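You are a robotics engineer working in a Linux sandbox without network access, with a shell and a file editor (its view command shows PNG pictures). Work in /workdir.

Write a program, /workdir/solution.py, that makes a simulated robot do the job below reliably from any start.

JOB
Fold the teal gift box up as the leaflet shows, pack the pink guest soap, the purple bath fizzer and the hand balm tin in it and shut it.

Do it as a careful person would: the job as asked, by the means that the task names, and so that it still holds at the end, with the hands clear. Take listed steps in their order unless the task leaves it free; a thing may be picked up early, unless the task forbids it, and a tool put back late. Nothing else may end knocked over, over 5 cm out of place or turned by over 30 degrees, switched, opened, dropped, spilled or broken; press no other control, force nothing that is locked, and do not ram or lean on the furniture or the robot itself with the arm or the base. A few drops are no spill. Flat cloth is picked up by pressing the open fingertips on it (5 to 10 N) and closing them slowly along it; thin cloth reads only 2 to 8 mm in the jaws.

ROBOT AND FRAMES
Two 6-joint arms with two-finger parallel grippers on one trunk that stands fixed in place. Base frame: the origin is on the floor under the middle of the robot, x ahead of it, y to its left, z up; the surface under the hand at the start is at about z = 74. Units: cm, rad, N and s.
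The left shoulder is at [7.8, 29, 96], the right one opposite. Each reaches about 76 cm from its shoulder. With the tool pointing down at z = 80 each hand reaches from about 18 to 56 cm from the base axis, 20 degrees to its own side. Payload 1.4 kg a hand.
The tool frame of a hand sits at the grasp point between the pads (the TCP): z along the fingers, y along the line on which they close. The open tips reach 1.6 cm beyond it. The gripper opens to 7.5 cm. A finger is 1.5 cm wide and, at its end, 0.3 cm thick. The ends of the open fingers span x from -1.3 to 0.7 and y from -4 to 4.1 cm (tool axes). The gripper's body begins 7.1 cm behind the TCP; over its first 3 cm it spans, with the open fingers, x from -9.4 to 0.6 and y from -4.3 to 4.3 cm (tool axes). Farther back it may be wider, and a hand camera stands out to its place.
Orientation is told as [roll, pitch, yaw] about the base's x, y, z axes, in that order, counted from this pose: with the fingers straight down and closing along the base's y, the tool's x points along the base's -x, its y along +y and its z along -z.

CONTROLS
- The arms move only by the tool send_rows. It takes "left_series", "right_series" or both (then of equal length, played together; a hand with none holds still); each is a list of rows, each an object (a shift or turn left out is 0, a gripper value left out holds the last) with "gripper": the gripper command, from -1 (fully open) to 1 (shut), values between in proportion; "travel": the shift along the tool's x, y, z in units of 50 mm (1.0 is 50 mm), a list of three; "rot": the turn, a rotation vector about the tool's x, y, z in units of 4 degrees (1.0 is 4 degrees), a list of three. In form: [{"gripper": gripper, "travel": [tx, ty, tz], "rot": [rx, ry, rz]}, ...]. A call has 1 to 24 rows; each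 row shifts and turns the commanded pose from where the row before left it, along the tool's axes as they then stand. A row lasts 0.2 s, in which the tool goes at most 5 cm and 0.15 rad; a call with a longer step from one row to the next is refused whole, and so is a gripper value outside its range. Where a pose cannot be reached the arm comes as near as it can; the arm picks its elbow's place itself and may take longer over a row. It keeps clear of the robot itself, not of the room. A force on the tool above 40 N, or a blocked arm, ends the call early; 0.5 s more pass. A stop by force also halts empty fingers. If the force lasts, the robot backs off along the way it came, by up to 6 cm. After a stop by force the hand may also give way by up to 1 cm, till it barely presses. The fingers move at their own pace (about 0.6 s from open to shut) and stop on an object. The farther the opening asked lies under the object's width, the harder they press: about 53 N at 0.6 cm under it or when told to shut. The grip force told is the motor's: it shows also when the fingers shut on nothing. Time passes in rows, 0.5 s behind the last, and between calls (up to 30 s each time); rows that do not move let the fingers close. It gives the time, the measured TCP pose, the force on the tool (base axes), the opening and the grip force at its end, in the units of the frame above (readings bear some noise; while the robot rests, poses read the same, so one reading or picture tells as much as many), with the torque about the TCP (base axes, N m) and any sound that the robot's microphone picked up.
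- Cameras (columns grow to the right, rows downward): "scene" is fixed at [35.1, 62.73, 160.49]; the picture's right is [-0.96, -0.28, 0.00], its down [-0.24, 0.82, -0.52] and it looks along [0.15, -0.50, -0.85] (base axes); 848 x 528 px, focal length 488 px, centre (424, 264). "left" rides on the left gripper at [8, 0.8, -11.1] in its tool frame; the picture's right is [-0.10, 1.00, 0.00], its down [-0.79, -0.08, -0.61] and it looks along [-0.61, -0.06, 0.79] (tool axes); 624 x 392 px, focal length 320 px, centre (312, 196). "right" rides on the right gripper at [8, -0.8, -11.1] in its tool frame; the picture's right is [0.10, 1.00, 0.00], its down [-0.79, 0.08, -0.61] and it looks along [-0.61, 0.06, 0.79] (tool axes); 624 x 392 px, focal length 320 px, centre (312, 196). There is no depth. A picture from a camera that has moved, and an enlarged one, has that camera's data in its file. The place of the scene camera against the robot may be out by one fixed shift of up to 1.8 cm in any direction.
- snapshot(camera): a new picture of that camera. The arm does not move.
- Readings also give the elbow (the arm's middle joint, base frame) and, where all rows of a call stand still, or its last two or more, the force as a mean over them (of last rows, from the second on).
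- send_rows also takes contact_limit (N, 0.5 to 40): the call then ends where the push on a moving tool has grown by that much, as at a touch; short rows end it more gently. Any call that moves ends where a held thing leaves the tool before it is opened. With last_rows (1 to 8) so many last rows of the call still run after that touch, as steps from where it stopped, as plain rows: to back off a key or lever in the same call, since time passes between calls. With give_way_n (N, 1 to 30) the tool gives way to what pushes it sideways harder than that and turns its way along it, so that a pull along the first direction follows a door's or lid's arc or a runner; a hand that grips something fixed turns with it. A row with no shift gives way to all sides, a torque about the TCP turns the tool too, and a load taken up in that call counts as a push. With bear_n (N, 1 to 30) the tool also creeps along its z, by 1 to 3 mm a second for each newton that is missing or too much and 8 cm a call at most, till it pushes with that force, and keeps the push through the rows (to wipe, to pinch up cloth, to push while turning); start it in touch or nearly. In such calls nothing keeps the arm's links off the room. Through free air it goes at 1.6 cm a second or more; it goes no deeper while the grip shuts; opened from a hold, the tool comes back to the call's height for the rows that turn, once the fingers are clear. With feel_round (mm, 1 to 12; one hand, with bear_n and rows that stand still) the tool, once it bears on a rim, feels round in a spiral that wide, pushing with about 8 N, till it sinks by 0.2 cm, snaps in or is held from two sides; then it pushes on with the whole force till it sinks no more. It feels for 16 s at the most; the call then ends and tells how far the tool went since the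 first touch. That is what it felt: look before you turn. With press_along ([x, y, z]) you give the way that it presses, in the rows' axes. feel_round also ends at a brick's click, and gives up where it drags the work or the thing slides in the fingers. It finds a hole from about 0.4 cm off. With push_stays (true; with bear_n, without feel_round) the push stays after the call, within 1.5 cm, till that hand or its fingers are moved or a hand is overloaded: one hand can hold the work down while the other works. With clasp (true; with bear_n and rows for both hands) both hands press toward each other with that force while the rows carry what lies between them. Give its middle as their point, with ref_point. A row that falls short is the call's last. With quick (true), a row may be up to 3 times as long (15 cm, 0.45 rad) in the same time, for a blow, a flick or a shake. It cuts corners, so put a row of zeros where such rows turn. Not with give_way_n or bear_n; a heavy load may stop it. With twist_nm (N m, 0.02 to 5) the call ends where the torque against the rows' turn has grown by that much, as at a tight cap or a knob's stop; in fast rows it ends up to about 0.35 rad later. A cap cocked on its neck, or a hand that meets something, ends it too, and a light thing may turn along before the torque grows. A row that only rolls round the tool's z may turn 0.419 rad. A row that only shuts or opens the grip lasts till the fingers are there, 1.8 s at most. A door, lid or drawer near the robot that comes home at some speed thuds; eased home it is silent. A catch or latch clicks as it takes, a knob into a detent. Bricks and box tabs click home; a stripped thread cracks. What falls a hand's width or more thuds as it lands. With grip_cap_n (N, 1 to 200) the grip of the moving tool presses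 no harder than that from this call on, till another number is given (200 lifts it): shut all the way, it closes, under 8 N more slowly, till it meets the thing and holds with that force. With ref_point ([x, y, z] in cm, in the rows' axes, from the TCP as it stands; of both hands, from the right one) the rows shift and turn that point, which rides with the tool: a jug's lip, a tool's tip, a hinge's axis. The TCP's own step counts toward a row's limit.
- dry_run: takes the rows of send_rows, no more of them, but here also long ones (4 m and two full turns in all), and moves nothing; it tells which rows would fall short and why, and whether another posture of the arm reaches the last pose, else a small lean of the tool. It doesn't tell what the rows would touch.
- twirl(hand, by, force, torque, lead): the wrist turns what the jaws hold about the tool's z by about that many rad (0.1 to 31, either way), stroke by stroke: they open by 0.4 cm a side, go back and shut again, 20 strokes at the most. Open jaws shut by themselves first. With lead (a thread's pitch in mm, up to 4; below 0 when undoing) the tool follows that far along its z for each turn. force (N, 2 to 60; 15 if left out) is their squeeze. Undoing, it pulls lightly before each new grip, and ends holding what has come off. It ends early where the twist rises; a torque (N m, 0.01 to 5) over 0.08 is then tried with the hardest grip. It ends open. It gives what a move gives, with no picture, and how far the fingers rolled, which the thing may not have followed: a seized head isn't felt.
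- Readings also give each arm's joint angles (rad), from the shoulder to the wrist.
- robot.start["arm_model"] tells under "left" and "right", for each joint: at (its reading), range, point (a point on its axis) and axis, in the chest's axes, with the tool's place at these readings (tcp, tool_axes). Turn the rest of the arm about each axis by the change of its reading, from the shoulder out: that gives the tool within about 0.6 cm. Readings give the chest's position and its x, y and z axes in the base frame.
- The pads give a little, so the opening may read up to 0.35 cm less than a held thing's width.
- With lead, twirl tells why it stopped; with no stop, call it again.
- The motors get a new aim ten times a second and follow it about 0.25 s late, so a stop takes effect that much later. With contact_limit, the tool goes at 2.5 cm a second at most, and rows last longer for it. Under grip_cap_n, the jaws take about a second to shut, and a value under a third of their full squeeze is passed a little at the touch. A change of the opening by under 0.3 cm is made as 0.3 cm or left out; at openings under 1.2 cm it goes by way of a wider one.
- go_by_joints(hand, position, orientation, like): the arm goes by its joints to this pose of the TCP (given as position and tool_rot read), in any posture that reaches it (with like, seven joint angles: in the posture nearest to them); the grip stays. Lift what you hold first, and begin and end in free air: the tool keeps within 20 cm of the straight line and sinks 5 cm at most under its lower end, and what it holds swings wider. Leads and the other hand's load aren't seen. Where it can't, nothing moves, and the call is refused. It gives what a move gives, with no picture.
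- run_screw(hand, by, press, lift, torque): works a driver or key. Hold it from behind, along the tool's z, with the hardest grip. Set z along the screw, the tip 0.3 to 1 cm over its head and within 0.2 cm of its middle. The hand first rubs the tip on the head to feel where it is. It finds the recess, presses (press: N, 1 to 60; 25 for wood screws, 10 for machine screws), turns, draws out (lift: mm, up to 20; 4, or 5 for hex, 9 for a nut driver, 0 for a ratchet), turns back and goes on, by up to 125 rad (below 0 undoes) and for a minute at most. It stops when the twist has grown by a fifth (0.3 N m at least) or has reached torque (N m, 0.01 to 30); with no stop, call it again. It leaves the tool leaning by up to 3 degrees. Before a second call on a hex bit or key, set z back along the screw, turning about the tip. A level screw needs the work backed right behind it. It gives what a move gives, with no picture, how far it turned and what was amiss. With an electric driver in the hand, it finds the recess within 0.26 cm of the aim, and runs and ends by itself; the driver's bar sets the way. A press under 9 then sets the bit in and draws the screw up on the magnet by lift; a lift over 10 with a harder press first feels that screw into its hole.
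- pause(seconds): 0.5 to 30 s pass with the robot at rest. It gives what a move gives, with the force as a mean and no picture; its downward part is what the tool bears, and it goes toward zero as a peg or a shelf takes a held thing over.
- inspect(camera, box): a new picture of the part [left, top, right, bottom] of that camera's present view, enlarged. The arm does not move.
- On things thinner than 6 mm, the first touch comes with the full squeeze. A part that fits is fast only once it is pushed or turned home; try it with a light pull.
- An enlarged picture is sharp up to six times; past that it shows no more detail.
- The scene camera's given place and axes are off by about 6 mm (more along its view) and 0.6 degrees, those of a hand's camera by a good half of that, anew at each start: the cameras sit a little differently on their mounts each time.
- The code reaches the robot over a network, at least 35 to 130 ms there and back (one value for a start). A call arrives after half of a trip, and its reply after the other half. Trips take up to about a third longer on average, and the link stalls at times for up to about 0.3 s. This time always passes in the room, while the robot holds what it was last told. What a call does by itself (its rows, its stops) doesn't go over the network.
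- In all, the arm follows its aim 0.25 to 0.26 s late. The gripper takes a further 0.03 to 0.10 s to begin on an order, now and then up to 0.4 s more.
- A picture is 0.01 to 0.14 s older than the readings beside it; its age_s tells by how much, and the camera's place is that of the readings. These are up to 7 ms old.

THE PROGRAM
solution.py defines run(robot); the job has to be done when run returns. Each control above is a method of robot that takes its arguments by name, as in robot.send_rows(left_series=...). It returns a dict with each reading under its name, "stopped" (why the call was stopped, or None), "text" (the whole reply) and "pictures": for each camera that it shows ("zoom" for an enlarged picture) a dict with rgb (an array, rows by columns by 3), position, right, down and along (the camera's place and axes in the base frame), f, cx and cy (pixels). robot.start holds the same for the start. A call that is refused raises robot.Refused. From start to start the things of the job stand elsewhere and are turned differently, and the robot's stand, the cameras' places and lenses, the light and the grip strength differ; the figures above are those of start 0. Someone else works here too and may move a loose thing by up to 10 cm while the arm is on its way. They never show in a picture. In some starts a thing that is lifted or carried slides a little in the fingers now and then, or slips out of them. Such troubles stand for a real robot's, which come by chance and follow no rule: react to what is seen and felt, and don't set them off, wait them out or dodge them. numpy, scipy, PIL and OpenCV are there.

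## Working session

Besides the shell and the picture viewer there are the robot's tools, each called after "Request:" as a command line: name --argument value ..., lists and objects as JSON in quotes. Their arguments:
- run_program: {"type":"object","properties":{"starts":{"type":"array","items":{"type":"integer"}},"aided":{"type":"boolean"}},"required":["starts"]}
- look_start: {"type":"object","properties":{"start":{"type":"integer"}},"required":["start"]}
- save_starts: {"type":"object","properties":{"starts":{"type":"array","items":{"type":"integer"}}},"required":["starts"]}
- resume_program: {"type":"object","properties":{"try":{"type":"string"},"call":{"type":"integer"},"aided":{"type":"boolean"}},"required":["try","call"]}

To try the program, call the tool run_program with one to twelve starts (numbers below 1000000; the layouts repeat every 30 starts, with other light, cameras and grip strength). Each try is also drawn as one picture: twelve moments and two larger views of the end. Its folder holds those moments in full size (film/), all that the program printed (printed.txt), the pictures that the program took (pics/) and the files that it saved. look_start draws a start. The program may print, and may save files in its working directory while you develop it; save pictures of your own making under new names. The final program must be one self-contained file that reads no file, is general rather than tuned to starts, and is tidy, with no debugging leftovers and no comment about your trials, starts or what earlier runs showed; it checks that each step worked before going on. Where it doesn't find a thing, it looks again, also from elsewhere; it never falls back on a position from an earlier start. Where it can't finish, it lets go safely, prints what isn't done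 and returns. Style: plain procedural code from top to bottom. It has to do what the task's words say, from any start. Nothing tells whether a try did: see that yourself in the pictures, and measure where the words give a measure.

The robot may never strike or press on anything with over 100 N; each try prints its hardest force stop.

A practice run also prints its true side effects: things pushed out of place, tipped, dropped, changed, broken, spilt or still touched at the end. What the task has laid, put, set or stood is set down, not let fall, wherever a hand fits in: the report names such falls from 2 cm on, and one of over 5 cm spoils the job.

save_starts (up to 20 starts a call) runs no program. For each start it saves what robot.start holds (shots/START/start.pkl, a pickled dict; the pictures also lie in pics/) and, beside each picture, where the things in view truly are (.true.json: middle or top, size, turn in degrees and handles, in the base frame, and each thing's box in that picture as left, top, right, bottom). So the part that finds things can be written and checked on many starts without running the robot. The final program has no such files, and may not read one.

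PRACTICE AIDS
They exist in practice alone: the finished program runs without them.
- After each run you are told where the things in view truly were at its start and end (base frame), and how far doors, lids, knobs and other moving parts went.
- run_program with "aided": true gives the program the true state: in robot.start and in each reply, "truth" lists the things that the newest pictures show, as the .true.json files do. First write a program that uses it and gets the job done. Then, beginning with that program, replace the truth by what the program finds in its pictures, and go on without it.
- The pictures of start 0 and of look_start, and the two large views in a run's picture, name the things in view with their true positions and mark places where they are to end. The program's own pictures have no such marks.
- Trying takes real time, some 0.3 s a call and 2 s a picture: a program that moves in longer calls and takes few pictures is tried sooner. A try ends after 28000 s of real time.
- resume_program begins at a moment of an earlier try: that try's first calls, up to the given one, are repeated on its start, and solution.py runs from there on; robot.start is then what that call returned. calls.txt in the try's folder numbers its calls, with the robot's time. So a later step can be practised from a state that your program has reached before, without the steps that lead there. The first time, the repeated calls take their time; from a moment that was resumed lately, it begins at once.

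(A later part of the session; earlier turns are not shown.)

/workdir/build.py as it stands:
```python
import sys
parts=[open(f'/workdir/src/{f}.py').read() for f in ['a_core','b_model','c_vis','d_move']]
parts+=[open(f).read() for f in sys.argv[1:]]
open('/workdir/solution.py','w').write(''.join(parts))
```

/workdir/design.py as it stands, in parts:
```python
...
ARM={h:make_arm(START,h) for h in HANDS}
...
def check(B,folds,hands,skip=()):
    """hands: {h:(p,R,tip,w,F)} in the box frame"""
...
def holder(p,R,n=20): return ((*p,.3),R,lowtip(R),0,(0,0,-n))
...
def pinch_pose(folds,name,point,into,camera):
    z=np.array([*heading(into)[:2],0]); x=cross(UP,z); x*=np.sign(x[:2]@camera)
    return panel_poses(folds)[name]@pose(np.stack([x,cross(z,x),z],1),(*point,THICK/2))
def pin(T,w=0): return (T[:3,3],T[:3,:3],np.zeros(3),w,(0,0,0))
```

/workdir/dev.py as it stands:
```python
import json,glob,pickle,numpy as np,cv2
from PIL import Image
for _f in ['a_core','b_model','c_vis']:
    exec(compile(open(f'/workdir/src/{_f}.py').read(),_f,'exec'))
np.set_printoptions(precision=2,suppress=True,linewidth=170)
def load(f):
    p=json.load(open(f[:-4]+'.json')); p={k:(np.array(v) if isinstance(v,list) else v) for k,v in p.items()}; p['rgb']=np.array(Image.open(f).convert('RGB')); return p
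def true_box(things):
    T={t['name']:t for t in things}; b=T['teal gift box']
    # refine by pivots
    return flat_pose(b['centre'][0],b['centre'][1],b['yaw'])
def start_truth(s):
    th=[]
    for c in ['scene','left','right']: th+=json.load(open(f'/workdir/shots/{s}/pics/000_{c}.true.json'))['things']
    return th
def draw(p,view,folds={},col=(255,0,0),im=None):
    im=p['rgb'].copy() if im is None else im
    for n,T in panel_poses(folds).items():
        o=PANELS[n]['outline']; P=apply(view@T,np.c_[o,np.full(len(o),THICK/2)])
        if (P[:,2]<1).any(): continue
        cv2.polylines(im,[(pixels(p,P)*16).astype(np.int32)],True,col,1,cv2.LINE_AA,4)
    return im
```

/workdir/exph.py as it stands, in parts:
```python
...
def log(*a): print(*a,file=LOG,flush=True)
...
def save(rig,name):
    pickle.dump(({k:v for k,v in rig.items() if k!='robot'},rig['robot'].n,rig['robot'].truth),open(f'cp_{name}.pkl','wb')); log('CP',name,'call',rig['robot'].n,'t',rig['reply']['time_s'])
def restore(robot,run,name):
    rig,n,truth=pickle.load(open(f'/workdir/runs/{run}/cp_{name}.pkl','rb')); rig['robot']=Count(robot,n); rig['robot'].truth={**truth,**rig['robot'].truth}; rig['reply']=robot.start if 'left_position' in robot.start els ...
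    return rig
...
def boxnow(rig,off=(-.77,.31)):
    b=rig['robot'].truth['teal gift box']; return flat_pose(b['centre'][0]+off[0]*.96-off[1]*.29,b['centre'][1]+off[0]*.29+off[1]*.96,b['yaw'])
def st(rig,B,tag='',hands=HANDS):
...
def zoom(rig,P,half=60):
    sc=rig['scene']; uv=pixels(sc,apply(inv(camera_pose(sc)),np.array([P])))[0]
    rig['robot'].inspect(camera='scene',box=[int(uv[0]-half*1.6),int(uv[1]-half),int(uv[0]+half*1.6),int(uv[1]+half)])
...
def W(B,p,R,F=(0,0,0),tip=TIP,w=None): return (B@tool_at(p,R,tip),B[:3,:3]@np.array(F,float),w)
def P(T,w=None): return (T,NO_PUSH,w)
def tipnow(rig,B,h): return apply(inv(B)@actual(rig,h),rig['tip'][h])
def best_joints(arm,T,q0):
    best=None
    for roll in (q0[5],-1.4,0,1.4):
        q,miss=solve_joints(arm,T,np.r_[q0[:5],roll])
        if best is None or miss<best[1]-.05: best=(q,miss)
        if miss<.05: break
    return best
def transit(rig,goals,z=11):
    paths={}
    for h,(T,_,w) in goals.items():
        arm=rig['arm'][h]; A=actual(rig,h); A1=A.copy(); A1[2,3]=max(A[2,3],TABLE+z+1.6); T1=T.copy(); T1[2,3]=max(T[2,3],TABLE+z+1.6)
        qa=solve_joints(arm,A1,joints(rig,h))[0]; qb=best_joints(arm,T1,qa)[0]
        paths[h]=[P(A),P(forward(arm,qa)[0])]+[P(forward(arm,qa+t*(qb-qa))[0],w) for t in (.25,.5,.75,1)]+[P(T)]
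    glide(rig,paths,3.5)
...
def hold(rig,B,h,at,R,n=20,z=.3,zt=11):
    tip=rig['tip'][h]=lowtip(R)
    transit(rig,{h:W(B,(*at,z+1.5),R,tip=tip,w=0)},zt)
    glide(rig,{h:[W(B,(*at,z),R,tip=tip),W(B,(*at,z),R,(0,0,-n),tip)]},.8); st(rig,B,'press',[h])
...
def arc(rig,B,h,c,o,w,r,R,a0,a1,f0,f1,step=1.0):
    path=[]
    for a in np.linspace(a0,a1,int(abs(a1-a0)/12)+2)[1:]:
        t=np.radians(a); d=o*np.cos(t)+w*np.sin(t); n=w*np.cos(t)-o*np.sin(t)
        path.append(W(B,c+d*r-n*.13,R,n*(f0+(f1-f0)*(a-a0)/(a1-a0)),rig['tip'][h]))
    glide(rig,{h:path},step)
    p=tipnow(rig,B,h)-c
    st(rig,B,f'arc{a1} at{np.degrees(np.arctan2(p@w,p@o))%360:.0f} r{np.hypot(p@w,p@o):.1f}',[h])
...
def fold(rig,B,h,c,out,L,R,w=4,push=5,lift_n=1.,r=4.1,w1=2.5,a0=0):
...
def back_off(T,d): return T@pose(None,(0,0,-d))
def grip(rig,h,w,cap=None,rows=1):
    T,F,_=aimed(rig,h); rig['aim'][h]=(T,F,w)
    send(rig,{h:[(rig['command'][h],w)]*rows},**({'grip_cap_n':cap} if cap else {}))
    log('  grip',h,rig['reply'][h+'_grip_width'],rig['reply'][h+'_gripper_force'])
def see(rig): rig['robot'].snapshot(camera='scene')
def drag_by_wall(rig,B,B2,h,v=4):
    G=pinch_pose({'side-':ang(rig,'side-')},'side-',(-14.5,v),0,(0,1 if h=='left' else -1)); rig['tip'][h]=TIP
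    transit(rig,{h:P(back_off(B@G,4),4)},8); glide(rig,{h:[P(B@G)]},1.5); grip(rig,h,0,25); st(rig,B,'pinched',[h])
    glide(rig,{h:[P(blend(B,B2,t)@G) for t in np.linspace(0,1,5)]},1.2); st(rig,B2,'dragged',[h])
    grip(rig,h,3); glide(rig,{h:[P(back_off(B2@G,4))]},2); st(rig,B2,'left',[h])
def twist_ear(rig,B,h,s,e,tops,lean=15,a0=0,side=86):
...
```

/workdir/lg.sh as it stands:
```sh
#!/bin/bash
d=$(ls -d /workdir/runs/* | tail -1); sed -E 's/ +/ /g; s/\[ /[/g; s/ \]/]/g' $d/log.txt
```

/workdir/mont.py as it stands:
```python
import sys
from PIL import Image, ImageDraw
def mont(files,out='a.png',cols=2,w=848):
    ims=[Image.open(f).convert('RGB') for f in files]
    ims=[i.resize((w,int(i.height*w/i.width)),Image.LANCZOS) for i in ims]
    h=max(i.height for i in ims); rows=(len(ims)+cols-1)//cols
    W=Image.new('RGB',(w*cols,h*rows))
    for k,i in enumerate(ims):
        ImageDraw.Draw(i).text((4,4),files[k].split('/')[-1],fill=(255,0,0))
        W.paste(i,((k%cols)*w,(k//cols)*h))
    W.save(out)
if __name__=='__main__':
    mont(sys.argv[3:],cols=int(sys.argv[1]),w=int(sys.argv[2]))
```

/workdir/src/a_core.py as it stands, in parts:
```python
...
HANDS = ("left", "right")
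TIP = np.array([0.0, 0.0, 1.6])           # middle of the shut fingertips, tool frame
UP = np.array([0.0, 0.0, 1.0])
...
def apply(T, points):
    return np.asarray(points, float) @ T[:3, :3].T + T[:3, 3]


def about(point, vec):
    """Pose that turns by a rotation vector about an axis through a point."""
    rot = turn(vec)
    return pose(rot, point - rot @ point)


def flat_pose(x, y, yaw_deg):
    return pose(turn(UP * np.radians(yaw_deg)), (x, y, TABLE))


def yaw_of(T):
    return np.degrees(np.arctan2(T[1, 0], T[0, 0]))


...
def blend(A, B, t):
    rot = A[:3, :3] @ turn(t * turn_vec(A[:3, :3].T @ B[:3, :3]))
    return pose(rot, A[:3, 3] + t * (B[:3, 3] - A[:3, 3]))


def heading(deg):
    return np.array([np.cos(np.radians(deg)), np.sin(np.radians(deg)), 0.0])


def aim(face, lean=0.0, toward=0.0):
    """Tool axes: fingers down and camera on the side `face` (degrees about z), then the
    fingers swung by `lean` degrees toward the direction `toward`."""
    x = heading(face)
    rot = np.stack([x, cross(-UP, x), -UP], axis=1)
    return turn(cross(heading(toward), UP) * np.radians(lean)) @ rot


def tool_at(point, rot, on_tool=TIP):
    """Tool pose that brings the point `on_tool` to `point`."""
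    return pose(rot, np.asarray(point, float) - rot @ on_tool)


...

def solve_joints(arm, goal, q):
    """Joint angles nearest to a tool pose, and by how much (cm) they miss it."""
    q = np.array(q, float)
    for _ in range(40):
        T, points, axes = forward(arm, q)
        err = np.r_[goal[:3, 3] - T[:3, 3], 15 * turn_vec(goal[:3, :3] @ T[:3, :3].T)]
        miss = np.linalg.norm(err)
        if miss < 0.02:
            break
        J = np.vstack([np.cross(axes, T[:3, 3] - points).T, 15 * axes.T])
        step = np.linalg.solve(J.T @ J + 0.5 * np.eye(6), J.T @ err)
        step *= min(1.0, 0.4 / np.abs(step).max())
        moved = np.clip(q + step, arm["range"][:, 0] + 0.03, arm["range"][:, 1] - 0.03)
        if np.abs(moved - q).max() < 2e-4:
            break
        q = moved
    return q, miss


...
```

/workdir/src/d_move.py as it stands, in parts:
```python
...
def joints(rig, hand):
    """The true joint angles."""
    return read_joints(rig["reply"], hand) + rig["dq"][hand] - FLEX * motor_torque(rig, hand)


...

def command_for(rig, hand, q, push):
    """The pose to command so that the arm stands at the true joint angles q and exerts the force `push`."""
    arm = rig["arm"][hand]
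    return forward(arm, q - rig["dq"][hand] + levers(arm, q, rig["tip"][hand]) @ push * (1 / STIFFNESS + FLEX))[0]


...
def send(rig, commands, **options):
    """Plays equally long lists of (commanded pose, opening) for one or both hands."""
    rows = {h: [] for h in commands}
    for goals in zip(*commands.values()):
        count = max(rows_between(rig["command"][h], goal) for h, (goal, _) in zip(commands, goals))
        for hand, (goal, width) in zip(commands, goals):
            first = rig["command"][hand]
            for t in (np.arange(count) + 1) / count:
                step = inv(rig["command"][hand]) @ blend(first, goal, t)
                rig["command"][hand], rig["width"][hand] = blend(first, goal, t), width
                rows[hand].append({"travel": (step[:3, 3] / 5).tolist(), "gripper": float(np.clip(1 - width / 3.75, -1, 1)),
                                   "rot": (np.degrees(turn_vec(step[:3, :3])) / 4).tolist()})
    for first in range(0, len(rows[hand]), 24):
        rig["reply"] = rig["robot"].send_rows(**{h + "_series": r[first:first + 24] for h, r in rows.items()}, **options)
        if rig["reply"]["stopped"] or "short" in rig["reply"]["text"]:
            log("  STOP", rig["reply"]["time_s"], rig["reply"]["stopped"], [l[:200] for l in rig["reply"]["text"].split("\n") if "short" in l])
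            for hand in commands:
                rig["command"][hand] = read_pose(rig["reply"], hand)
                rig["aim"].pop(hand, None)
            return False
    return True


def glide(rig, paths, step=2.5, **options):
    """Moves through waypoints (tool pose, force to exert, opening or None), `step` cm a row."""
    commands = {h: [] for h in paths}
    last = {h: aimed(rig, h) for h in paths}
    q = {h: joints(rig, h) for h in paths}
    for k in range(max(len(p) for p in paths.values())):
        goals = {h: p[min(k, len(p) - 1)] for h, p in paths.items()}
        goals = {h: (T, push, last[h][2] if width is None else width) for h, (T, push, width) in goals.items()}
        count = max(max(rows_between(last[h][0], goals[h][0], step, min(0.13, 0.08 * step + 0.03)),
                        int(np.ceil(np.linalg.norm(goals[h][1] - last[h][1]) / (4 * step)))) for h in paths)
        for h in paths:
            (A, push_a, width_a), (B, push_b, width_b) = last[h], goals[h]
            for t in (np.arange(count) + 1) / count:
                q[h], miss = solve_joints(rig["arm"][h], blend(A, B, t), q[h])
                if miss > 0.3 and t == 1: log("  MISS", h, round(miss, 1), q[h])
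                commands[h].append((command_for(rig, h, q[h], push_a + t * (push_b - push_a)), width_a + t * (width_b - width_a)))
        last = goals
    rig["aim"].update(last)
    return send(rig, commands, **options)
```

```bash
cd /workdir; cat > t.py <<'E'
from design import *
print(ARM['left']['range'].T)
for B in (flat_pose(41,8,0),flat_pose(41,8,-8),flat_pose(41,4,0)):
  print(B[:2,3],yaw_of(B))
  for s,e,h,leans in ((1,-1,'right',(20,32)),(1,1,'left',(20,)),(-1,-1,'right',(0,)),(-1,1,'left',(0,))):
    sg='+-'[s<0]; name=('front' if e<0 else 'back')+' ear'+sg; o='left' if h=='right' else 'right'
    for lean in leans:
      for a in (0,90,120) if s>0 else (25,120):
        F={'side-':86,'side+':88,name:a}
        if s>0: T=pinch_pose(F,name,(14.3,e*10.9),180+e*lean,(0,e))
        else: T=pinch_pose(F,name,(-14.3,e*10.9),0,(0,-e))
        H=holder((0,12.5),aim(90,38,270),8) if e<0 else holder((0,-12.5),aim(270,38,90),8)
        print(name,lean,a,check(B,{k:v for k,v in F.items() if k!=name},{h:pin(T),o:H}))
E
python3 t.py
```

```text
[[-2.58 -1.54  0.03 -1.54  0.03 -2.06]
 [ 3.02  2.06  3.05  1.54  3.11  2.06]]
[41.  8.] 0.0
front ear+ 20 0 r:el0.8 m0.5j3 x47 z6.4 b1.5 l:el2.0 m0.6j5 x37 z2.6 b7.6 gap15.1/14.1
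front ear+ 20 90 r:el1.1 m0.7j3 x34 z6.5 b1.5 l:el2.0 m0.6j5 x37 z2.6 b7.6 gap13.5/12.8
front ear+ 20 120 r:el0.7 m0.4j3 x36 z6.5 b1.4 l:el2.0 m0.6j5 x37 z2.6 b7.6 gap7.9/7.2
front ear+ 32 0 r:el1.1 m0.7j3 x47 z6.6 b1.8 l:el2.0 m0.6j5 x37 z2.6 b7.6 gap17.2/16.1
front ear+ 32 90 r:el1.4 m1.1j3 x33 z6.8 b2.1 l:el2.0 m0.6j5 x37 z2.6 b7.6 gap13.2/12.7
front ear+ 32 120 r:el0.9 m0.6j3 x34 z6.8 b1.9 l:el2.0 m0.6j5 x37 z2.6 b7.6 gap6.7/6.4
back ear+ 20 0 l:el1.3 m0.6j3 x47 z6.4 b1.6 r:el1.9 m1.0j4 x37 z2.6 b7.4 gap16.1/14.1
back ear+ 20 90 l:el1.6 m1.0j3 x34 z6.5 b1.5 r:el1.9 m1.0j4 x37 z2.6 b7.4 gap14.4/12.8
back ear+ 20 120 l:el1.5 m0.9j3 x36 z6.5 b1.4 r:el1.9 m1.0j4 x37 z2.6 b7.4 gap8.8/7.2
front ear- 0 25 r:el1.9 m0.2j5 x26 z5.7 b2.2 l:el2.0 m0.6j5 x37 z2.6 b7.6 gap13.4/13.3
front ear- 0 120 r:el1.4 m0.7j3 x23 z5.9 b2.5 l:el2.0 m0.6j5 x37 z2.6 b7.6 gap7.9/7.1
back ear- 0 25 l:el2.3 m0.7j5 x26 z5.7 b2.1 r:el1.9 m1.0j4 x37 z2.6 b7.4 gap14.0/13.3
back ear- 0 120 l:el2.0 m0.9j3 x23 z5.9 b2.5 r:el1.9 m1.0j4 x37 z2.6 b7.4 gap8.9/7.1
[41.  8.] -8.0
front ear+ 20 0 r:el1.1 m0.7j3 x45 z6.4 b1.5 l:el1.8 m0.4j5 x38 z2.6 b7.6 gap15.0/14.1
front ear+ 20 90 r:el1.2 m0.7j3 x33 z6.5 b1.5 l:el1.8 m0.4j5 x38 z2.6 b7.6 gap13.3/12.8
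front ear+ 20 120 r:el0.8 m0.4j3 x35 z6.5 b1.4 l:el1.8 m0.4j5 x38 z2.6 b7.6 gap7.8/7.2
front ear+ 32 0 r:el1.3 m0.9j3 x44 z6.6 b1.8 l:el1.8 m0.4j5 x38 z2.6 b7.6 gap17.0/16.1
front ear+ 32 90 r:el1.4 m1.0j3 x31 z6.8 b2.1 l:el1.8 m0.4j5 x38 z2.6 b7.6 gap13.1/12.7
front ear+ 32 120 r:el0.9 m0.5j3 x34 z6.8 b1.9 l:el1.8 m0.4j5 x38 z2.6 b7.6 gap6.7/6.4
back ear+ 20 0 l:el1.1 m0.5j3 x47 z6.4 b1.6 r:el2.0 m1.0j4 x34 z2.6 b7.4 gap16.4/14.1
back ear+ 20 90 l:el1.6 m1.0j3 x35 z6.5 b1.5 r:el2.0 m1.0j4 x34 z2.6 b7.4 gap14.7/12.8
back ear+ 20 120 l:el1.4 m0.9j3 x36 z6.5 b1.4 r:el2.0 m1.0j4 x34 z2.6 b7.4 gap9.2/7.2
front ear- 0 25 r:el2.0 m0.0j5 x25 z5.7 b2.2 MISS l:el1.8 m0.4j5 x38 z2.6 b7.6 gap13.6/13.3
front ear- 0 120 r:el1.4 m0.6j3 x22 z5.9 b2.5 l:el1.8 m0.4j5 x38 z2.6 b7.6 gap7.8/7.1
back ear- 0 25 l:el2.2 m0.8j5 x26 z5.7 b2.1 r:el2.0 m1.0j4 x34 z2.6 b7.4 gap14.3/13.3
back ear- 0 120 l:el2.0 m0.9j3 x25 z5.9 b2.5 r:el2.0 m1.0j4 x34 z2.6 b7.4 gap9.2/7.1
[41.  4.] 0.0
front ear+ 20 0 r:el1.0 m0.6j3 x47 z6.4 b1.5 l:el2.0 m0.7j5 x37 z2.6 b7.6 gap15.3/14.1
front ear+ 20 90 r:el1.3 m0.8j3 x34 z6.5 b1.5 l:el2.0 m0.7j5 x37 z2.6 b7.6 gap13.7/12.8
front ear+ 20 120 r:el1.0 m0.6j3 x36 z6.5 b1.4 l:el2.0 m0.7j5 x37 z2.6 b7.6 gap8.1/7.2
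front ear+ 32 0 r:el1.2 m0.7j3 x47 z6.6 b1.8 l:el2.0 m0.7j5 x37 z2.6 b7.6 gap17.4/16.1
front ear+ 32 90 r:el1.6 m1.2j3 x33 z6.8 b2.1 l:el2.0 m0.7j5 x37 z2.6 b7.6 gap13.4/12.7
front ear+ 32 120 r:el1.2 m0.7j3 x34 z6.8 b1.9 l:el2.0 m0.7j5 x37 z2.6 b7.6 gap6.9/6.4
back ear+ 20 0 l:el1.2 m0.6j3 x47 z6.4 b1.6 r:el2.0 m0.9j4 x37 z2.6 b7.4 gap15.8/14.1
back ear+ 20 90 l:el1.5 m1.0j3 x34 z6.5 b1.5 r:el2.0 m0.9j4 x37 z2.6 b7.4 gap14.1/12.8
back ear+ 20 120 l:el1.4 m0.8j3 x36 z6.5 b1.4 r:el2.0 m0.9j4 x37 z2.6 b7.4 gap8.6/7.2
front ear- 0 25 r:el2.1 m0.3j5 x26 z5.7 b2.2 l:el2.0 m0.7j5 x37 z2.6 b7.6 gap13.5/13.3
front ear- 0 120 r:el1.6 m0.8j3 x23 z5.9 b2.5 l:el2.0 m0.7j5 x37 z2.6 b7.6 gap8.1/7.1
back ear- 0 25 l:el2.3 m0.5j5 x26 z5.7 b2.1 r:el2.0 m0.9j4 x37 z2.6 b7.4 gap13.8/13.3
back ear- 0 120 l:el1.9 m0.9j3 x23 z5.9 b2.5 r:el2.0 m0.9j4 x37 z2.6 b7.4 gap8.6/7.1
```

```bash
cd /workdir; python3 - <<'E'
import re
s=open('src/a_core.py').read()
s=s.replace('''def solve_joints(arm, goal, q):
    """Joint angles nearest to a tool pose, and by how much (cm) they miss it."""
    q = np.array(q, float)''','''def solve_joints(arm, goal, q, limits=None):
    """Joint angles nearest to a tool pose, and by how much (cm) they miss it."""
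    q = np.array(q, float)
    low, high = (arm["range"] if limits is None else limits).T''')
s=s.replace('''        step = np.linalg.solve(J.T @ J + 0.5 * np.eye(6), J.T @ err)
        step *= min(1.0, 0.4 / np.abs(step).max())
        moved = np.clip(q + step, arm["range"][:, 0] + 0.03, arm["range"][:, 1] - 0.03)''','''        slope = J.T @ err
        J = J * ~(((q <= low) & (slope < 0)) | ((q >= high) & (slope > 0)))
        step = np.linalg.solve(J.T @ J + 0.5 * np.eye(6), J.T @ err)
        moved = np.clip(q + step * 0.4 / max(0.4, np.abs(step).max()), low, high)''')
open('src/a_core.py','w').write(s)
s=open('src/d_move.py').read()
s=s.replace('''def command_for(''','''def limits(rig, hand):
    """The range of the true joint angles that moves are planned in: short of the ends, the elbow never straight."""
    span = rig["arm"][hand]["range"] + rig["dq"][hand][:, None] + (0.05, -0.05)
    span[2, 0] = 0.55
    return span


def command_for(''')
s=s.replace('''solve_joints(rig["arm"][h], blend(A, B, t), q[h])''','''solve_joints(rig["arm"][h], blend(A, B, t), q[h], limits(rig, h))''')
s=s.replace('''            for hand in commands:
                rig["command"][hand] = read_pose''','''            for hand in HANDS if rig["reply"]["stopped"] else commands:
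                rig["command"][hand] = read_pose''')
open('src/d_move.py','w').write(s)
s=open('exph.py').read()
s=s.replace("def best_joints(arm,T,q0):","def best_joints(arm,T,q0,lim=None):").replace("solve_joints(arm,T,np.r_[q0[:5],roll])","solve_joints(arm,T,np.r_[q0[:5],roll],lim)")
s=s.replace("qa=solve_joints(arm,A1,joints(rig,h))[0]; qb=best_joints(arm,T1,qa)[0]","qa=solve_joints(arm,A1,joints(rig,h),limits(rig,h))[0]; qb=best_joints(arm,T1,qa,limits(rig,h))[0]")
s+='''
def park(rig,h): transit(rig,{h:P(tool_at((32,30*(1 if h=='left' else -1),92),aim(130 if h=='left' else 230,0,0)))})
def look(rig,B,tag='look',half=80): see(rig); zoom(rig,apply(B,(0,-3,2)),half); st(rig,B,tag,[])
'''
open('exph.py','w').write(s)
E
cat > exp.py <<'E'

def run(robot):
    rig=restore(robot,'029_start18','dragged'); B=boxnow(rig)
    drag_by_wall(rig,B,flat_pose(41.5,7.5,2),'left'); see(rig); B=boxnow(rig); log(B[:3,3],yaw_of(B))
    hold(rig,B,'left',(0,12.5),aim(90,38,270),10)
    twist_ear(rig,B,'right',-1,-1,(120,75),a0=28)
    twist_ear(rig,B,'right',1,-1,(120,75),lean=30)
    transit(rig,{'right':W(B,(0,-14,12),aim(250,30,70))})
    park(rig,'left')
    hold(rig,B,'right',(0,-12.5),aim(270,38,90),10)
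    twist_ear(rig,B,'left',1,1,(120,75),lean=25)
    twist_ear(rig,B,'left',-1,1,(120,75),a0=10)
    park(rig,'left'); park(rig,'right'); look(rig,B); B=boxnow(rig)
    save(rig,'ears')
    hold(rig,B,'left',(0,3),aim(90,35,270),20)
    R=aim(180,12,90)
    c=fold(rig,B,'right',(0,-8.15),270,11.15,R,w=4,push=3,lift_n=.3,r=10,w1=2.5)
    save(rig,'front')
    for a in (90,100,110,120):
        arc(rig,B,'right',c,heading(270),UP,10,R,a-10,a,1,1); 
    look(rig,B)
E
python3 build.py exph.py exp.py
```

```text
(no output)
```

Request:
resume_program --try "029_start18" --call 55 --aided true

```text
start 18: the program ran to its end; ended at 232 s after 60 calls; force stops 0; side effects: wb box is still touched; picture: runs/030_start18/film.png
truly, at the start (base frame, cm): teal gift box middle [41.6, 11.6, 74.1], turned 17.0 degrees; pink guest soap middle [29.4, -14.4, 75.2], turned -113.0 degrees; teal gift box inside top [41.5, 11.8, 74.3], turned 17.0 degrees; purple bath fizzer middle [48.6, -14.2, 75.1], turned 37.0 degrees; hand balm tin middle [52.4, -26.2, 75.0], turned 71.0 degrees; teal gift box left side middle [29.8, 8.0, 74.1], turned to 0.0 degrees (shut 90.0, open 0.0); teal gift box left front ear middle [32.9, -2.3, 74.1], turned to -0.0 degrees (shut 90.0, open 0.0); teal gift box left back ear middle [26.7, 18.3, 74.1], turned to 0.0 degrees (shut 90.0, open 0.0); teal gift box front wall middle [44.7, 1.2, 74.1], turned to -0.0 degrees (shut 90.0, open 0.0); teal gift box back wall middle [38.4, 22.0, 74.1], turned to -0.0 degrees (shut 90.0, open 0.0); teal gift box wall top middle [45.6, -1.6, 74.1], turned to -0.0 degrees (shut 90.0, open 0.0); teal gift box left lid wing middle [24.5, 28.9, 74.1], turned to 0.0 degrees (shut 90.0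, open 0.0); teal gift box inner wall middle [46.4, -4.4, 74.1], turned to -0.0 degrees (shut 90.0, open 0.0); teal gift box lid middle [35.4, 31.8, 74.1], turned to 0.0 degrees (shut 90.0, open 0.0); teal gift box right side middle [53.3, 15.2, 74.1], turned to 0.0 degrees (shut 90.0, open 0.0); teal gift box right front ear middle [56.5, 4.9, 74.1], turned to -0.0 degrees (shut 90.0, open 0.0)
truly, at the end (base frame, cm): teal gift box middle [42.2, 7.6, 74.1], turned 0.0 degrees; pink guest soap middle [29.0, -14.7, 75.2], turned -113.0 degrees; teal gift box inside top [42.2, 7.7, 74.3], turned 0.0 degrees; purple bath fizzer middle [48.4, -14.7, 75.1], turned 43.0 degrees; hand balm tin middle [52.4, -26.2, 75.0], turned 71.0 degrees; teal gift box back wall middle [42.1, 18.4, 74.2], turned to 0.0 degrees (shut 90.0, open 0.0); teal gift box left back ear middle [33.9, 16.8, 77.5], turned to 60.2 degrees (shut 90.0, open 0.0); teal gift box right back ear middle [50.4, 16.9, 77.6], turned to 60.2 degrees (shut 90.0, open 0.0); teal gift box left side middle [31.6, 7.5, 76.6], turned to 69.1 degrees (shut 90.0, open 0.0); teal gift box right side middle [52.8, 7.6, 76.6], turned to 67.9 degrees (shut 90.0, open 0.0); teal gift box left front ear middle [34.0, -1.7, 77.5], turned to 60.2 degrees (shut 90.0, open 0.0); teal gift box right front ear middle [50.5, -1.7, 77.6], turned to 60.5 degrees (shut 90.0, open 0.0); teal gift box front wall middle [42.2, -3.3, 74.2], turned to 0.0 degrees (shut 90.0, open 0.0); teal gift box wall top middle [42.2, -6.2, 74.2], turned to 0.2 degrees (shut 90.0, open 0.0); teal gift box lid middle [42.1, 28.7, 74.2], turned to -0.0 degrees (shut 90.0, open 0.0); teal gift box inner wall middle [42.2, -9.2, 74.2], turned to 0.5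 degrees (shut 90.0, open 0.0)
truly, parts that move: teal gift box left side turns from 90 (shut) to 0 (open) degrees: 0 at the start, 0 to 85.7 on the way, 69.1 at the end; teal gift box left front ear turns from 90 (shut) to 0 (open) degrees: -0 at the start, -1.3 to 119.2 on the way, 60.2 at the end; teal gift box left back ear turns from 90 (shut) to 0 (open) degrees: 0 at the start, -1.3 to 118.9 on the way, 60.2 at the end; teal gift box front wall turns from 90 (shut) to 0 (open) degrees: -0 at the start, -0.3 to 0.2 on the way, 0 at the end; teal gift box back wall turns from 90 (shut) to 0 (open) degrees: -0 at the start, -0.5 to 0.1 on the way, 0 at the end; teal gift box wall top turns from 90 (shut) to 0 (open) degrees: -0 at the start, -0 to 0.4 on the way, 0.2 at the end; teal gift box left lid wing turns from 90 (shut) to 0 (open) degrees: 0 at the start, 0 to 1.4 on the way, 1.4 at the end; teal gift box inner wall turns from 90 (shut) to 0 (open) degrees: -0 at the start, -0 to 0.5 on the way, 0.5 at the end
```

```bash
cd /workdir; ./lg.sh; ls runs/030*/pics
```

```text
 grip left 0.23 25.0
114 pinched L[-10.89 3.83 3.15] F[0.3 0.3 -0.9] box[0.1 -0.2] -1 t0 
116 dragged L[-10.97 4.07 3.12] F[-0.4 0.2 0.7] box[-0. 0.2] -1 t0 back=-0.5
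 grip left 3.04 0.0
118 left L[-12.53 4.13 6.62] F[-0.6 0.2 1.5] box[-0. 0.2] -1 t0 back=-0.2
[41.47 7.67 74.] 1.0
123 press L[-0.41 12.88 -0.13] F[0.5 -0.3 -8.4] box[0. 0.] 0 t0 
128 around R[-11.4 -10.87 3.26] F[0.4 0.6 -2.1] box[0. 0.] 0 t0 
 grip right 0.2 39.3
131 pinched R[-9.84 -10.21 3.78] F[-1.3 0.1 -2.6] box[-0.6 -0.1] -2 t0 side-=81.4 fe-=27.6
135 to120 R[-7.8 -6.42 3.89] F[0.7 -0.3 -1.5] box[-0.5 -0.1] -2 t0 side-=85.0 fe-=119.2
137 to75 R[-7.58 -8.62 3.84] F[0.8 0.2 -1.6] box[-0.5 -0.1] -2 t0 side-=85.7 fe-=76.3
 grip right 3.04 0.0
139 left R[-7.55 -8.58 7.25] F[0.2 -0.6 0.8] box[-0.5 -0.1] -2 t0 side-=69.2 fe-=60.4
144 around R[11.35 -10.23 3.53] F[0.2 0.5 -1.2] box[-0.5 -0.1] -2 t0 
 grip right 0.23 31.0
148 pinched R[10.34 -10.21 3.52] F[1.5 0.5 -1.8] box[-0.1 -0.2] -1 t0 side+=82.8 fe+=0.7
152 to120 R[8.1 -6.79 3.73] F[-0.1 -0.1 -0.2] box[-0.1 -0.2] -1 t0 side+=86.0 fe+=120.0
154 to75 R[7.91 -8.71 3.75] F[-0.2 0.6 -0.5] box[-0.1 -0.2] -1 t0 fe+=75.8
 grip right 3.04 0.4
156 left R[6.28 -9.12 6.92] F[-1.1 -0.3 1.2] box[-0.1 -0.2] -1 t0 side+=67.9 fe+=60.7
167 press R[-0.21 -12.75 -0.03] F[-0.1 -0. -9.2] box[-0.1 -0.2] -1 t0 front=-0.0
171 around L[11.48 10.26 3.19] F[-0.3 0.1 0.] box[-0.1 -0.2] -1 t0 
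 grip left 0.23 32.4
174 pinched L[10.01 10.27 3.19] F[1.5 -0.1 -0.9] box[-0.1 -0.2] -1 t0 top=0.4 side+=82.6 be+=-0.4
178 to120 L[7.78 6.46 3.64] F[0.2 0.4 -0.6] box[-0.1 -0.2] -1 t0 side+=84.6 be+=118.4
181 to75 L[7.66 8.5 3.7] F[-0.1 -0.2 -0.4] box[-0.1 -0.2] -1 t0 side+=85.1 be+=74.5
 grip left 3.04 0.2
183 left L[6.47 8.88 7.17] F[-0.4 0.2 0.9] box[-0.1 -0.2] -1 t0 side+=68.1 be+=60.3
188 around L[-11.21 10.64 3.15] F[0.1 0.1 -0.4] box[-0.1 -0.2] -1 t0 
 grip left 0.23 18.4
192 pinched L[-10.18 10.52 3.26] F[-1.2 0.6 0.6] box[-0.5 -0.1] 1 t0 side-=83.7 be-=11.6 front=-0.3 back=0.1
196 to120 L[-7.38 6.12 3.29] F[-0.1 0.6 1.] box[-0.1 0.] -1 t0 side-=84.8 be-=118.9 back=-0.2
199 to75 L[-7.03 8.59 3.28] F[0.1 0.2 1.2] box[-0.1 0.] -1 t0 side-=85.4 be-=76.0 front=0.0
 grip left 3.04 0.3
201 left L[-7.52 8.61 7.1] F[-0.2 0.5 2.9] box[-0.1 0.] -1 t0 side-=69.1 be-=60.2
208 look box[-0.1 0.] -1 t0 
CP ears call 100 t 208.0
214 press L[-0.56 2.97 -0.1] F[1.1 -0. -18.3] box[0. 0.] 0 t0 
220 slide R[-0.16 -19.34 -0.31] F[0.1 4.1 -3.6] box[0. 0.] 0 t0 
220 in R[-0.18 -19.29 -0.3] F[0.3 3.4 -1.6] box[0. 0.] 0 t0 
223 up20 R[-0.12 -17.05 3.4] F[0.2 0.7 1.8] box[0. 0.] 0 t0 inner=0.5
224 up35 R[-0.02 -15.89 6.08] F[0.2 0. 0.5] box[0. 0.] 0 t0 
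228 up80 R[-0.12 -9.06 9.87] F[-0.1 -0.5 -0.5] box[0. 0.] 0 t0 
CP front call 109 t 228.3
229 arc90 at94 r10.2 R[-0.17 -7.44 10.02] F[-0.2 -0.6 -0.3] box[0. 0.] 0 t0 
230 arc100 at103 r10.3 R[-0. -5.82 9.84] F[-0.2 -0.5 -0.7] box[0. 0.] 0 t0 
231 arc110 at113 r10.4 R[-0.1 -4.13 9.4] F[-0.2 -0.2 -0.3] box[0. 0.] 0 t0 
232 arc120 at115 r10.4 R[-0.03 -3.71 9.25] F[-0.4 1.2 -2.7] box[0. 0.] 0 t0 
232 look box[0. 0.] 0 t0 
075_scene.json
075_scene.png
083_scene.json
083_scene.png
128_scene.json
128_scene.png
129_zoom.json
129_zoom.png
145_scene.json
145_scene.png
146_zoom.json
146_zoom.png
```

```bash
cd /workdir; cat > exp.py <<'E'

def run(robot):
    rig=restore(robot,'030_start18','ears'); B=boxnow(rig)
    hold(rig,B,'left',(0,3),aim(90,35,270),20)
    R=aim(180,8,90)
    c=fold(rig,B,'right',(0,-8.15),270,11.15,R,w=4,push=6,lift_n=.3,r=10,w1=2.5)
    save(rig,'front')
    for a in (90,100,110):
        arc(rig,B,'right',c,heading(270),UP,10,R,a-10,a,1,1); 
    look(rig,B)
E
python3 build.py exph.py exp.py
```

```text
(no output)
```

Request:
resume_program --try "030_start18" --call 100 --aided true

```text
start 18: the program ran to its end; ended at 231 s after 14 calls; force stops 0; side effects: wb box is still touched; picture: runs/031_start18/film.png
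truly, at the start (base frame, cm): teal gift box middle [41.6, 11.6, 74.1], turned 17.0 degrees; pink guest soap middle [29.4, -14.4, 75.2], turned -113.0 degrees; teal gift box inside top [41.5, 11.8, 74.3], turned 17.0 degrees; purple bath fizzer middle [48.6, -14.2, 75.1], turned 37.0 degrees; hand balm tin middle [52.4, -26.2, 75.0], turned 71.0 degrees; teal gift box left side middle [29.8, 8.0, 74.1], turned to 0.0 degrees (shut 90.0, open 0.0); teal gift box left front ear middle [32.9, -2.3, 74.1], turned to -0.0 degrees (shut 90.0, open 0.0); teal gift box left back ear middle [26.7, 18.3, 74.1], turned to 0.0 degrees (shut 90.0, open 0.0); teal gift box front wall middle [44.7, 1.2, 74.1], turned to -0.0 degrees (shut 90.0, open 0.0); teal gift box back wall middle [38.4, 22.0, 74.1], turned to -0.0 degrees (shut 90.0, open 0.0); teal gift box wall top middle [45.6, -1.6, 74.1], turned to -0.0 degrees (shut 90.0, open 0.0); teal gift box left lid wing middle [24.5, 28.9, 74.1], turned to 0.0 degrees (shut 90.0, open 0.0); teal gift box inner wall middle [46.4, -4.4, 74.1], turned to -0.0 degrees (shut 90.0, open 0.0); teal gift box lid middle [35.4, 31.8, 74.1], turned to 0.0 degrees (shut 90.0, open 0.0); teal gift box right side middle [53.3, 15.2, 74.1], turned to 0.0 degrees (shut 90.0, open 0.0); teal gift box right front ear middle [56.5, 4.9, 74.1], turned to -0.0 degrees (shut 90.0, open 0.0)
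truly, at the end (base frame, cm): teal gift box middle [42.2, 7.6, 74.1], turned 0.0 degrees; pink guest soap middle [29.0, -14.7, 75.2], turned -113.0 degrees; teal gift box inside top [42.2, 7.8, 74.3], turned 0.0 degrees; purple bath fizzer middle [48.4, -14.7, 75.1], turned 43.0 degrees; hand balm tin middle [52.4, -26.2, 75.0], turned 71.0 degrees; teal gift box back wall middle [42.1, 18.4, 74.2], turned to 0.0 degrees (shut 90.0, open 0.0); teal gift box left back ear middle [33.9, 16.8, 77.5], turned to 60.2 degrees (shut 90.0, open 0.0); teal gift box left side middle [31.6, 7.5, 76.6], turned to 69.1 degrees (shut 90.0, open 0.0); teal gift box right side middle [52.8, 7.6, 76.6], turned to 67.9 degrees (shut 90.0, open 0.0); teal gift box left front ear middle [34.0, -1.7, 77.5], turned to 60.2 degrees (shut 90.0, open 0.0); teal gift box right front ear middle [50.5, -1.6, 77.6], turned to 60.5 degrees (shut 90.0, open 0.0); teal gift box front wall middle [42.2, -3.2, 74.2], turned to 0.7 degrees (shut 90.0, open 0.0); teal gift box wall top middle [42.2, -6.2, 74.2], turned to -0.2 degrees (shut 90.0, open 0.0); teal gift box lid middle [42.1, 28.7, 74.2], turned to -0.0 degrees (shut 90.0, open 0.0); teal gift box inner wall middle [42.2, -9.2, 74.2], turned to -0.0 degrees (shut 90.0, open 0.0); teal gift box lid flap middle [42.0, 38.6, 74.1], turned to 0.0 degrees (shut 90.0, open 0.0)
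truly, parts that move: teal gift box left side turns from 90 (shut) to 0 (open) degrees: 0 at the start, 0 to 85.7 on the way, 69.1 at the end; teal gift box left front ear turns from 90 (shut) to 0 (open) degrees: -0 at the start, -1.3 to 119.2 on the way, 60.2 at the end; teal gift box left back ear turns from 90 (shut) to 0 (open) degrees: 0 at the start, -1.3 to 118.9 on the way, 60.2 at the end; teal gift box front wall turns from 90 (shut) to 0 (open) degrees: -0 at the start, -0.3 to 9.6 on the way, 0.7 at the end; teal gift box back wall turns from 90 (shut) to 0 (open) degrees: -0 at the start, -0.5 to 0.1 on the way, 0 at the end; teal gift box wall top turns from 90 (shut) to 0 (open) degrees: -0 at the start, -0.2 to 7.9 on the way, -0.2 at the end; teal gift box left lid wing turns from 90 (shut) to 0 (open) degrees: 0 at the start, 0 to 1.4 on the way, 1.4 at the end; teal gift box inner wall turns from 90 (shut) to 0 (open) degrees: -0 at the start, -0 to 7.1 on the way, -0 at the end
```

```bash
cd /workdir; ./lg.sh; ls runs/031*/pics
```

```text
214 press L[-0.46 3.02 -0.09] F[1. -0. -18.4] box[0. 0.] 0 t0 
220 slide R[-0.02 -19.37 -0.32] F[-0.1 4.1 -3.6] box[0. 0.] 0 t0 
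220 in R[-0.08 -19.38 -0.33] F[0.3 6.4 -1.6] box[0. 0.] 0 t0 
223 up20 R[0.05 -18.85 2.87] F[-0.6 5.6 1.9] box[0. 0.] 0 t0 front=9.6 top=7.9 inner=7.1
224 up35 R[0.27 -15.28 5.68] F[-0.5 0.5 1.7] box[0. 0.] 0 t0 front=0.7 top=-0.2 inner=-0.0
228 up80 R[-0.04 -9.05 9.7] F[-0.1 -0.4 0.1] box[0. 0.] 0 t0 
CP front call 109 t 228.3
229 arc90 at95 r10.1 R[-0.1 -7.43 9.89] F[-0.1 -0.5 0.4] box[0. 0.] 0 t0 
230 arc100 at104 r10.2 R[0.06 -5.8 9.74] F[-0.1 -0.3 -0.2] box[0. 0.] 0 t0 
231 arc110 at113 r10.4 R[-0.04 -4.1 9.35] F[-0.2 -0.4 -0.3] box[0. 0.] 0 t0 
231 look box[0. 0.] 0 t0 
132_zoom.json
132_zoom.png
147_scene.json
147_scene.png
148_zoom.json
148_zoom.png
```

```bash
cd /workdir; cat >> exph.py <<'E'
def tilt_by_wall(rig,B,h,crease_v,top,v=4):
    G=pinch_pose({'side-':80},'side-',(-14.4,v),0,(0,1 if h=='left' else -1)); rig['tip'][h]=TIP
    transit(rig,{h:P(back_off(B@G,4),4)},8); glide(rig,{h:[P(B@G)]},1.5); grip(rig,h,0,25); st(rig,B,'pinched',[h])
    def way(a,f=2): return (B@about(np.array([0,crease_v,.13]),np.radians([-np.sign(crease_v)*a,0,0]))@G,UP*f,None)
    glide(rig,{h:[way(a) for a in np.linspace(0,top,5)]},1.5); st(rig,B,'tilted',[h])
    glide(rig,{h:[way(a,0) for a in np.linspace(top,0,5)]},1.5); st(rig,B,'down',[h])
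    grip(rig,h,3); glide(rig,{h:[P(back_off(B@G,4))]},2); st(rig,B,'left',[h])
E
cat > exp.py <<'E'

def run(robot):
    rig=restore(robot,'030_start18','ears'); B=boxnow(rig)
    hold(rig,B,'right',(0,-12),aim(270,38,90),15)
    tilt_by_wall(rig,B,'left',-8.15,38)
    transit(rig,{'right':W(B,(0,-24,8),aim(180,25,90))}); see(rig); st(rig,B,'rest',[]); B=boxnow(rig)
    hold(rig,B,'left',(0,3),aim(90,35,270),20)
    R=aim(180,25,90); h='right'; rig['tip'][h]=TIP
    glide(rig,{h:[W(B,(0,-21,2),R),W(B,(0,-21,.4),R),W(B,(0,-18,.4),R)]},1); st(rig,B,'under',[h])
    c=np.array([0,-8.15,.13])
    for a0,a1 in ((2,20),(20,40),(40,60),(60,80)):
        arc(rig,B,h,c,heading(270),UP,9.5,R,a0,a1,1.5,1.5)
    save(rig,'front')
    for a in (90,100,110):
        arc(rig,B,h,c,heading(270),UP,9.5,R,a-10,a,2,2); 
    look(rig,B)
E
python3 build.py exph.py exp.py
```

```text
(no output)
```

Request:
resume_program --try "030_start18" --call 100 --aided true

```text
start 18: the program ran to its end; ended at 249 s after 23 calls; force stops 0; side effects: wb box is still touched; wb box inner is still touched; picture: runs/032_start18/film.png
truly, at the start (base frame, cm): teal gift box middle [41.6, 11.6, 74.1], turned 17.0 degrees; pink guest soap middle [29.4, -14.4, 75.2], turned -113.0 degrees; teal gift box inside top [41.5, 11.8, 74.3], turned 17.0 degrees; purple bath fizzer middle [48.6, -14.2, 75.1], turned 37.0 degrees; hand balm tin middle [52.4, -26.2, 75.0], turned 71.0 degrees; teal gift box left side middle [29.8, 8.0, 74.1], turned to 0.0 degrees (shut 90.0, open 0.0); teal gift box left front ear middle [32.9, -2.3, 74.1], turned to -0.0 degrees (shut 90.0, open 0.0); teal gift box left back ear middle [26.7, 18.3, 74.1], turned to 0.0 degrees (shut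 90.0, open 0.0); teal gift box front wall middle [44.7, 1.2, 74.1], turned to -0.0 degrees (shut 90.0, open 0.0); teal gift box back wall middle [38.4, 22.0, 74.1], turned to -0.0 degrees (shut 90.0, open 0.0); teal gift box wall top middle [45.6, -1.6, 74.1], turned to -0.0 degrees (shut 90.0, open 0.0); teal gift box left lid wing middle [24.5, 28.9, 74.1], turned to 0.0 degrees (shut 90.0, open 0.0); teal gift box inner wall middle [46.4, -4.4, 74.1], turned to -0.0 degrees (shut 90.0, open 0.0); teal gift box lid middle [35.4, 31.8, 74.1], turned to 0.0 degrees (shut 90.0, open 0.0); teal gift box right side middle [53.3, 15.2, 74.1], turned to 0.0 degrees (shut 90.0, open 0.0); teal gift box right front ear middle [56.5, 4.9, 74.1], turned to -0.0 degrees (shut 90.0, open 0.0)
truly, at the end (base frame, cm): teal gift box middle [42.2, 7.7, 74.1], turned 0.0 degrees; pink guest soap middle [29.0, -14.7, 75.2], turned -113.0 degrees; purple bath fizzer middle [48.4, -14.7, 75.1], turned 43.0 degrees; hand balm tin middle [52.4, -26.2, 75.0], turned 71.0 degrees; teal gift box inner wall middle [42.2, 1.8, 82.3], turned to 9.1 degrees (shut 90.0, open 0.0); teal gift box wall top middle [42.2, 0.5, 79.7], turned to 10.0 degrees (shut 90.0, open 0.0); teal gift box back wall middle [42.1, 18.5, 74.2], turned to 0.1 degrees (shut 90.0, open 0.0); teal gift box front wall middle [42.2, -0.1, 76.8], turned to 99.1 degrees (shut 90.0, open 0.0); teal gift box left back ear middle [33.4, 16.9, 77.7], turned to 59.8 degrees (shut 90.0, open 0.0); teal gift box right back ear middle [50.9, 17.0, 77.7], turned to 59.8 degrees (shut 90.0, open 0.0); teal gift box left front ear middle [33.7, 0.8, 77.8], turned to 109.4 degrees (shut 90.0, open 0.0); teal gift box left side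 middle [31.2, 7.6, 76.5], turned to 61.4 degrees (shut 90.0, open 0.0); teal gift box right front ear middle [50.7, 0.9, 77.8], turned to 109.3 degrees (shut 90.0, open 0.0); teal gift box right side middle [53.1, 7.7, 76.5], turned to 60.4 degrees (shut 90.0, open 0.0); teal gift box lid middle [42.1, 28.8, 74.2], turned to -0.1 degrees (shut 90.0, open 0.0); teal gift box left lid wing middle [30.8, 29.1, 74.2], turned to 1.0 degrees (shut 90.0, open 0.0)
truly, parts that move: teal gift box left side turns from 90 (shut) to 0 (open) degrees: 0 at the start, 0 to 79.7 on the way, 61.4 at the end; teal gift box left front ear turns from 90 (shut) to 0 (open) degrees: -0 at the start, -0 to 109.4 on the way, 109.4 at the end; teal gift box left back ear turns from 90 (shut) to 0 (open) degrees: 0 at the start, 0 to 60.2 on the way, 59.8 at the end; teal gift box front wall turns from 90 (shut) to 0 (open) degrees: -0 at the start, -0 to 99.1 on the way, 99.1 at the end; teal gift box back wall turns from 90 (shut) to 0 (open) degrees: -0 at the start, -2 to 0.1 on the way, 0.1 at the end; teal gift box wall top turns from 90 (shut) to 0 (open) degrees: -0 at the start, -0.4 to 14.8 on the way, 10 at the end; teal gift box left lid wing turns from 90 (shut) to 0 (open) degrees: 0 at the start, 0 to 1.4 on the way, 1 at the end; teal gift box inner wall turns from 90 (shut) to 0 (open) degrees: -0 at the start, -0.2 to 13.7 on the way, 9.1 at the end
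```

```bash
cd /workdir; ./lg.sh; ls runs/032*/pics
```

```text
214 press R[-0.39 -12.15 -0.01] F[-0.3 -0.4 -13.6] box[0. 0.] 0 t0 
 grip left 0.23 24.8
221 pinched L[-10.36 3.85 3.16] F[0.2 0.3 -0.6] box[0. 0.] 0 t0 side-=79.7
 STOP 223.3 None ['left hand out of reach, approached as far as the arm can: row 8 (row 8: the arm would meet the other arm; short by 1.0 cm and 0.087 rad)']
223 tilted L[-10.42 1.25 8.68] F[0.1 0. -0.1] box[0. -0.9] 0 t26 side-=79.4 front=22.3 back=-2.0 top=4.2 fe+=60.3
 STOP 224.1 None ['left hand out of reach, approached as far as the arm can: row 1 (row 1: the arm would meet the other arm; short by 1.1 cm and 0.105 rad)']
224 down L[-10.42 1.25 8.68] F[0.1 0. -0.1] box[0. -0.9] 0 t26 
 grip left 3.04 0.1
226 left L[-10.43 4.33 7.63] F[0.5 -1.5 -3.8] box[0. 0.] 0 t0 side-=69.4 fe-=60.1 be-=59.8 front=0.1 back=-0.7 top=1.1 wing-=1.0 be+=59.8
232 rest box[0. 0.] 0 t0 front=4.6 lid=0.5
237 press L[-0.76 4.23 -0.06] F[1.9 -2.9 -20.2] box[0. 0.] 0 t0 back=0.1 lid=-0.1
240 under R[-0.22 -19.32 0.14] F[-0.1 2.5 -1.6] box[0. 0.] 0 t0 front=4.2 top=-0.4
242 arc20 at13 r11.1 R[-0.19 -18.99 2.56] F[-0.4 3.6 0.4] box[0. 0.] 0 t0 front=13.5 top=3.4 inner=2.9
243 arc40 at30 r10.7 R[-0.19 -17.43 5.54] F[0. 4.3 0.1] box[0. 0.1] 0 t0 front=23.9 top=11.1 inner=10.0
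244 arc60 at51 r10.3 R[-0.18 -14.66 8.15] F[0.4 4.9 -1.6] box[0. 0.1] 0 t0 side-=66.6 fe-=62.4 front=40.7 top=14.8 inner=13.7 side+=65.9 fe+=61.9
246 arc80 at75 r9.6 R[-0.16 -10.59 9.38] F[-0.2 2.5 -0.3] box[0. 0.1] 0 t0 side-=60.7 fe-=78.6 front=70.0 top=8.8 inner=7.7 side+=59.8 fe+=78.3
CP front call 118 t 245.7
247 arc90 at88 r9.6 R[-0.18 -8.44 9.69] F[-0.2 2.1 -0.2] box[0. 0.1] 0 t0 fe-=85.8 front=82.9 top=8.1 inner=7.2 fe+=85.7
248 arc100 at98 r9.6 R[-0.1 -6.78 9.61] F[-0.2 1.9 -0.9] box[0. 0.1] 0 t0 fe-=96.2 front=92.2 fe+=96.3
249 arc110 at107 r9.5 R[-0.12 -5.34 9.25] F[-0.3 2.2 -1.4] box[0. 0.1] 0 t0 side-=61.4 fe-=109.4 front=99.1 top=10.0 inner=9.1 side+=60.4 fe+=109.3
249 look box[0. 0.1] 0 t0 
133_zoom.json
133_zoom.png
145_scene.json
145_scene.png
157_scene.json
157_scene.png
158_zoom.json
158_zoom.png
```

```bash
cd /workdir; python3 mont.py 2 800 runs/032_start18/pics/158_zoom.png runs/032_start18/film/11*.png
```

```text
(no output)
```

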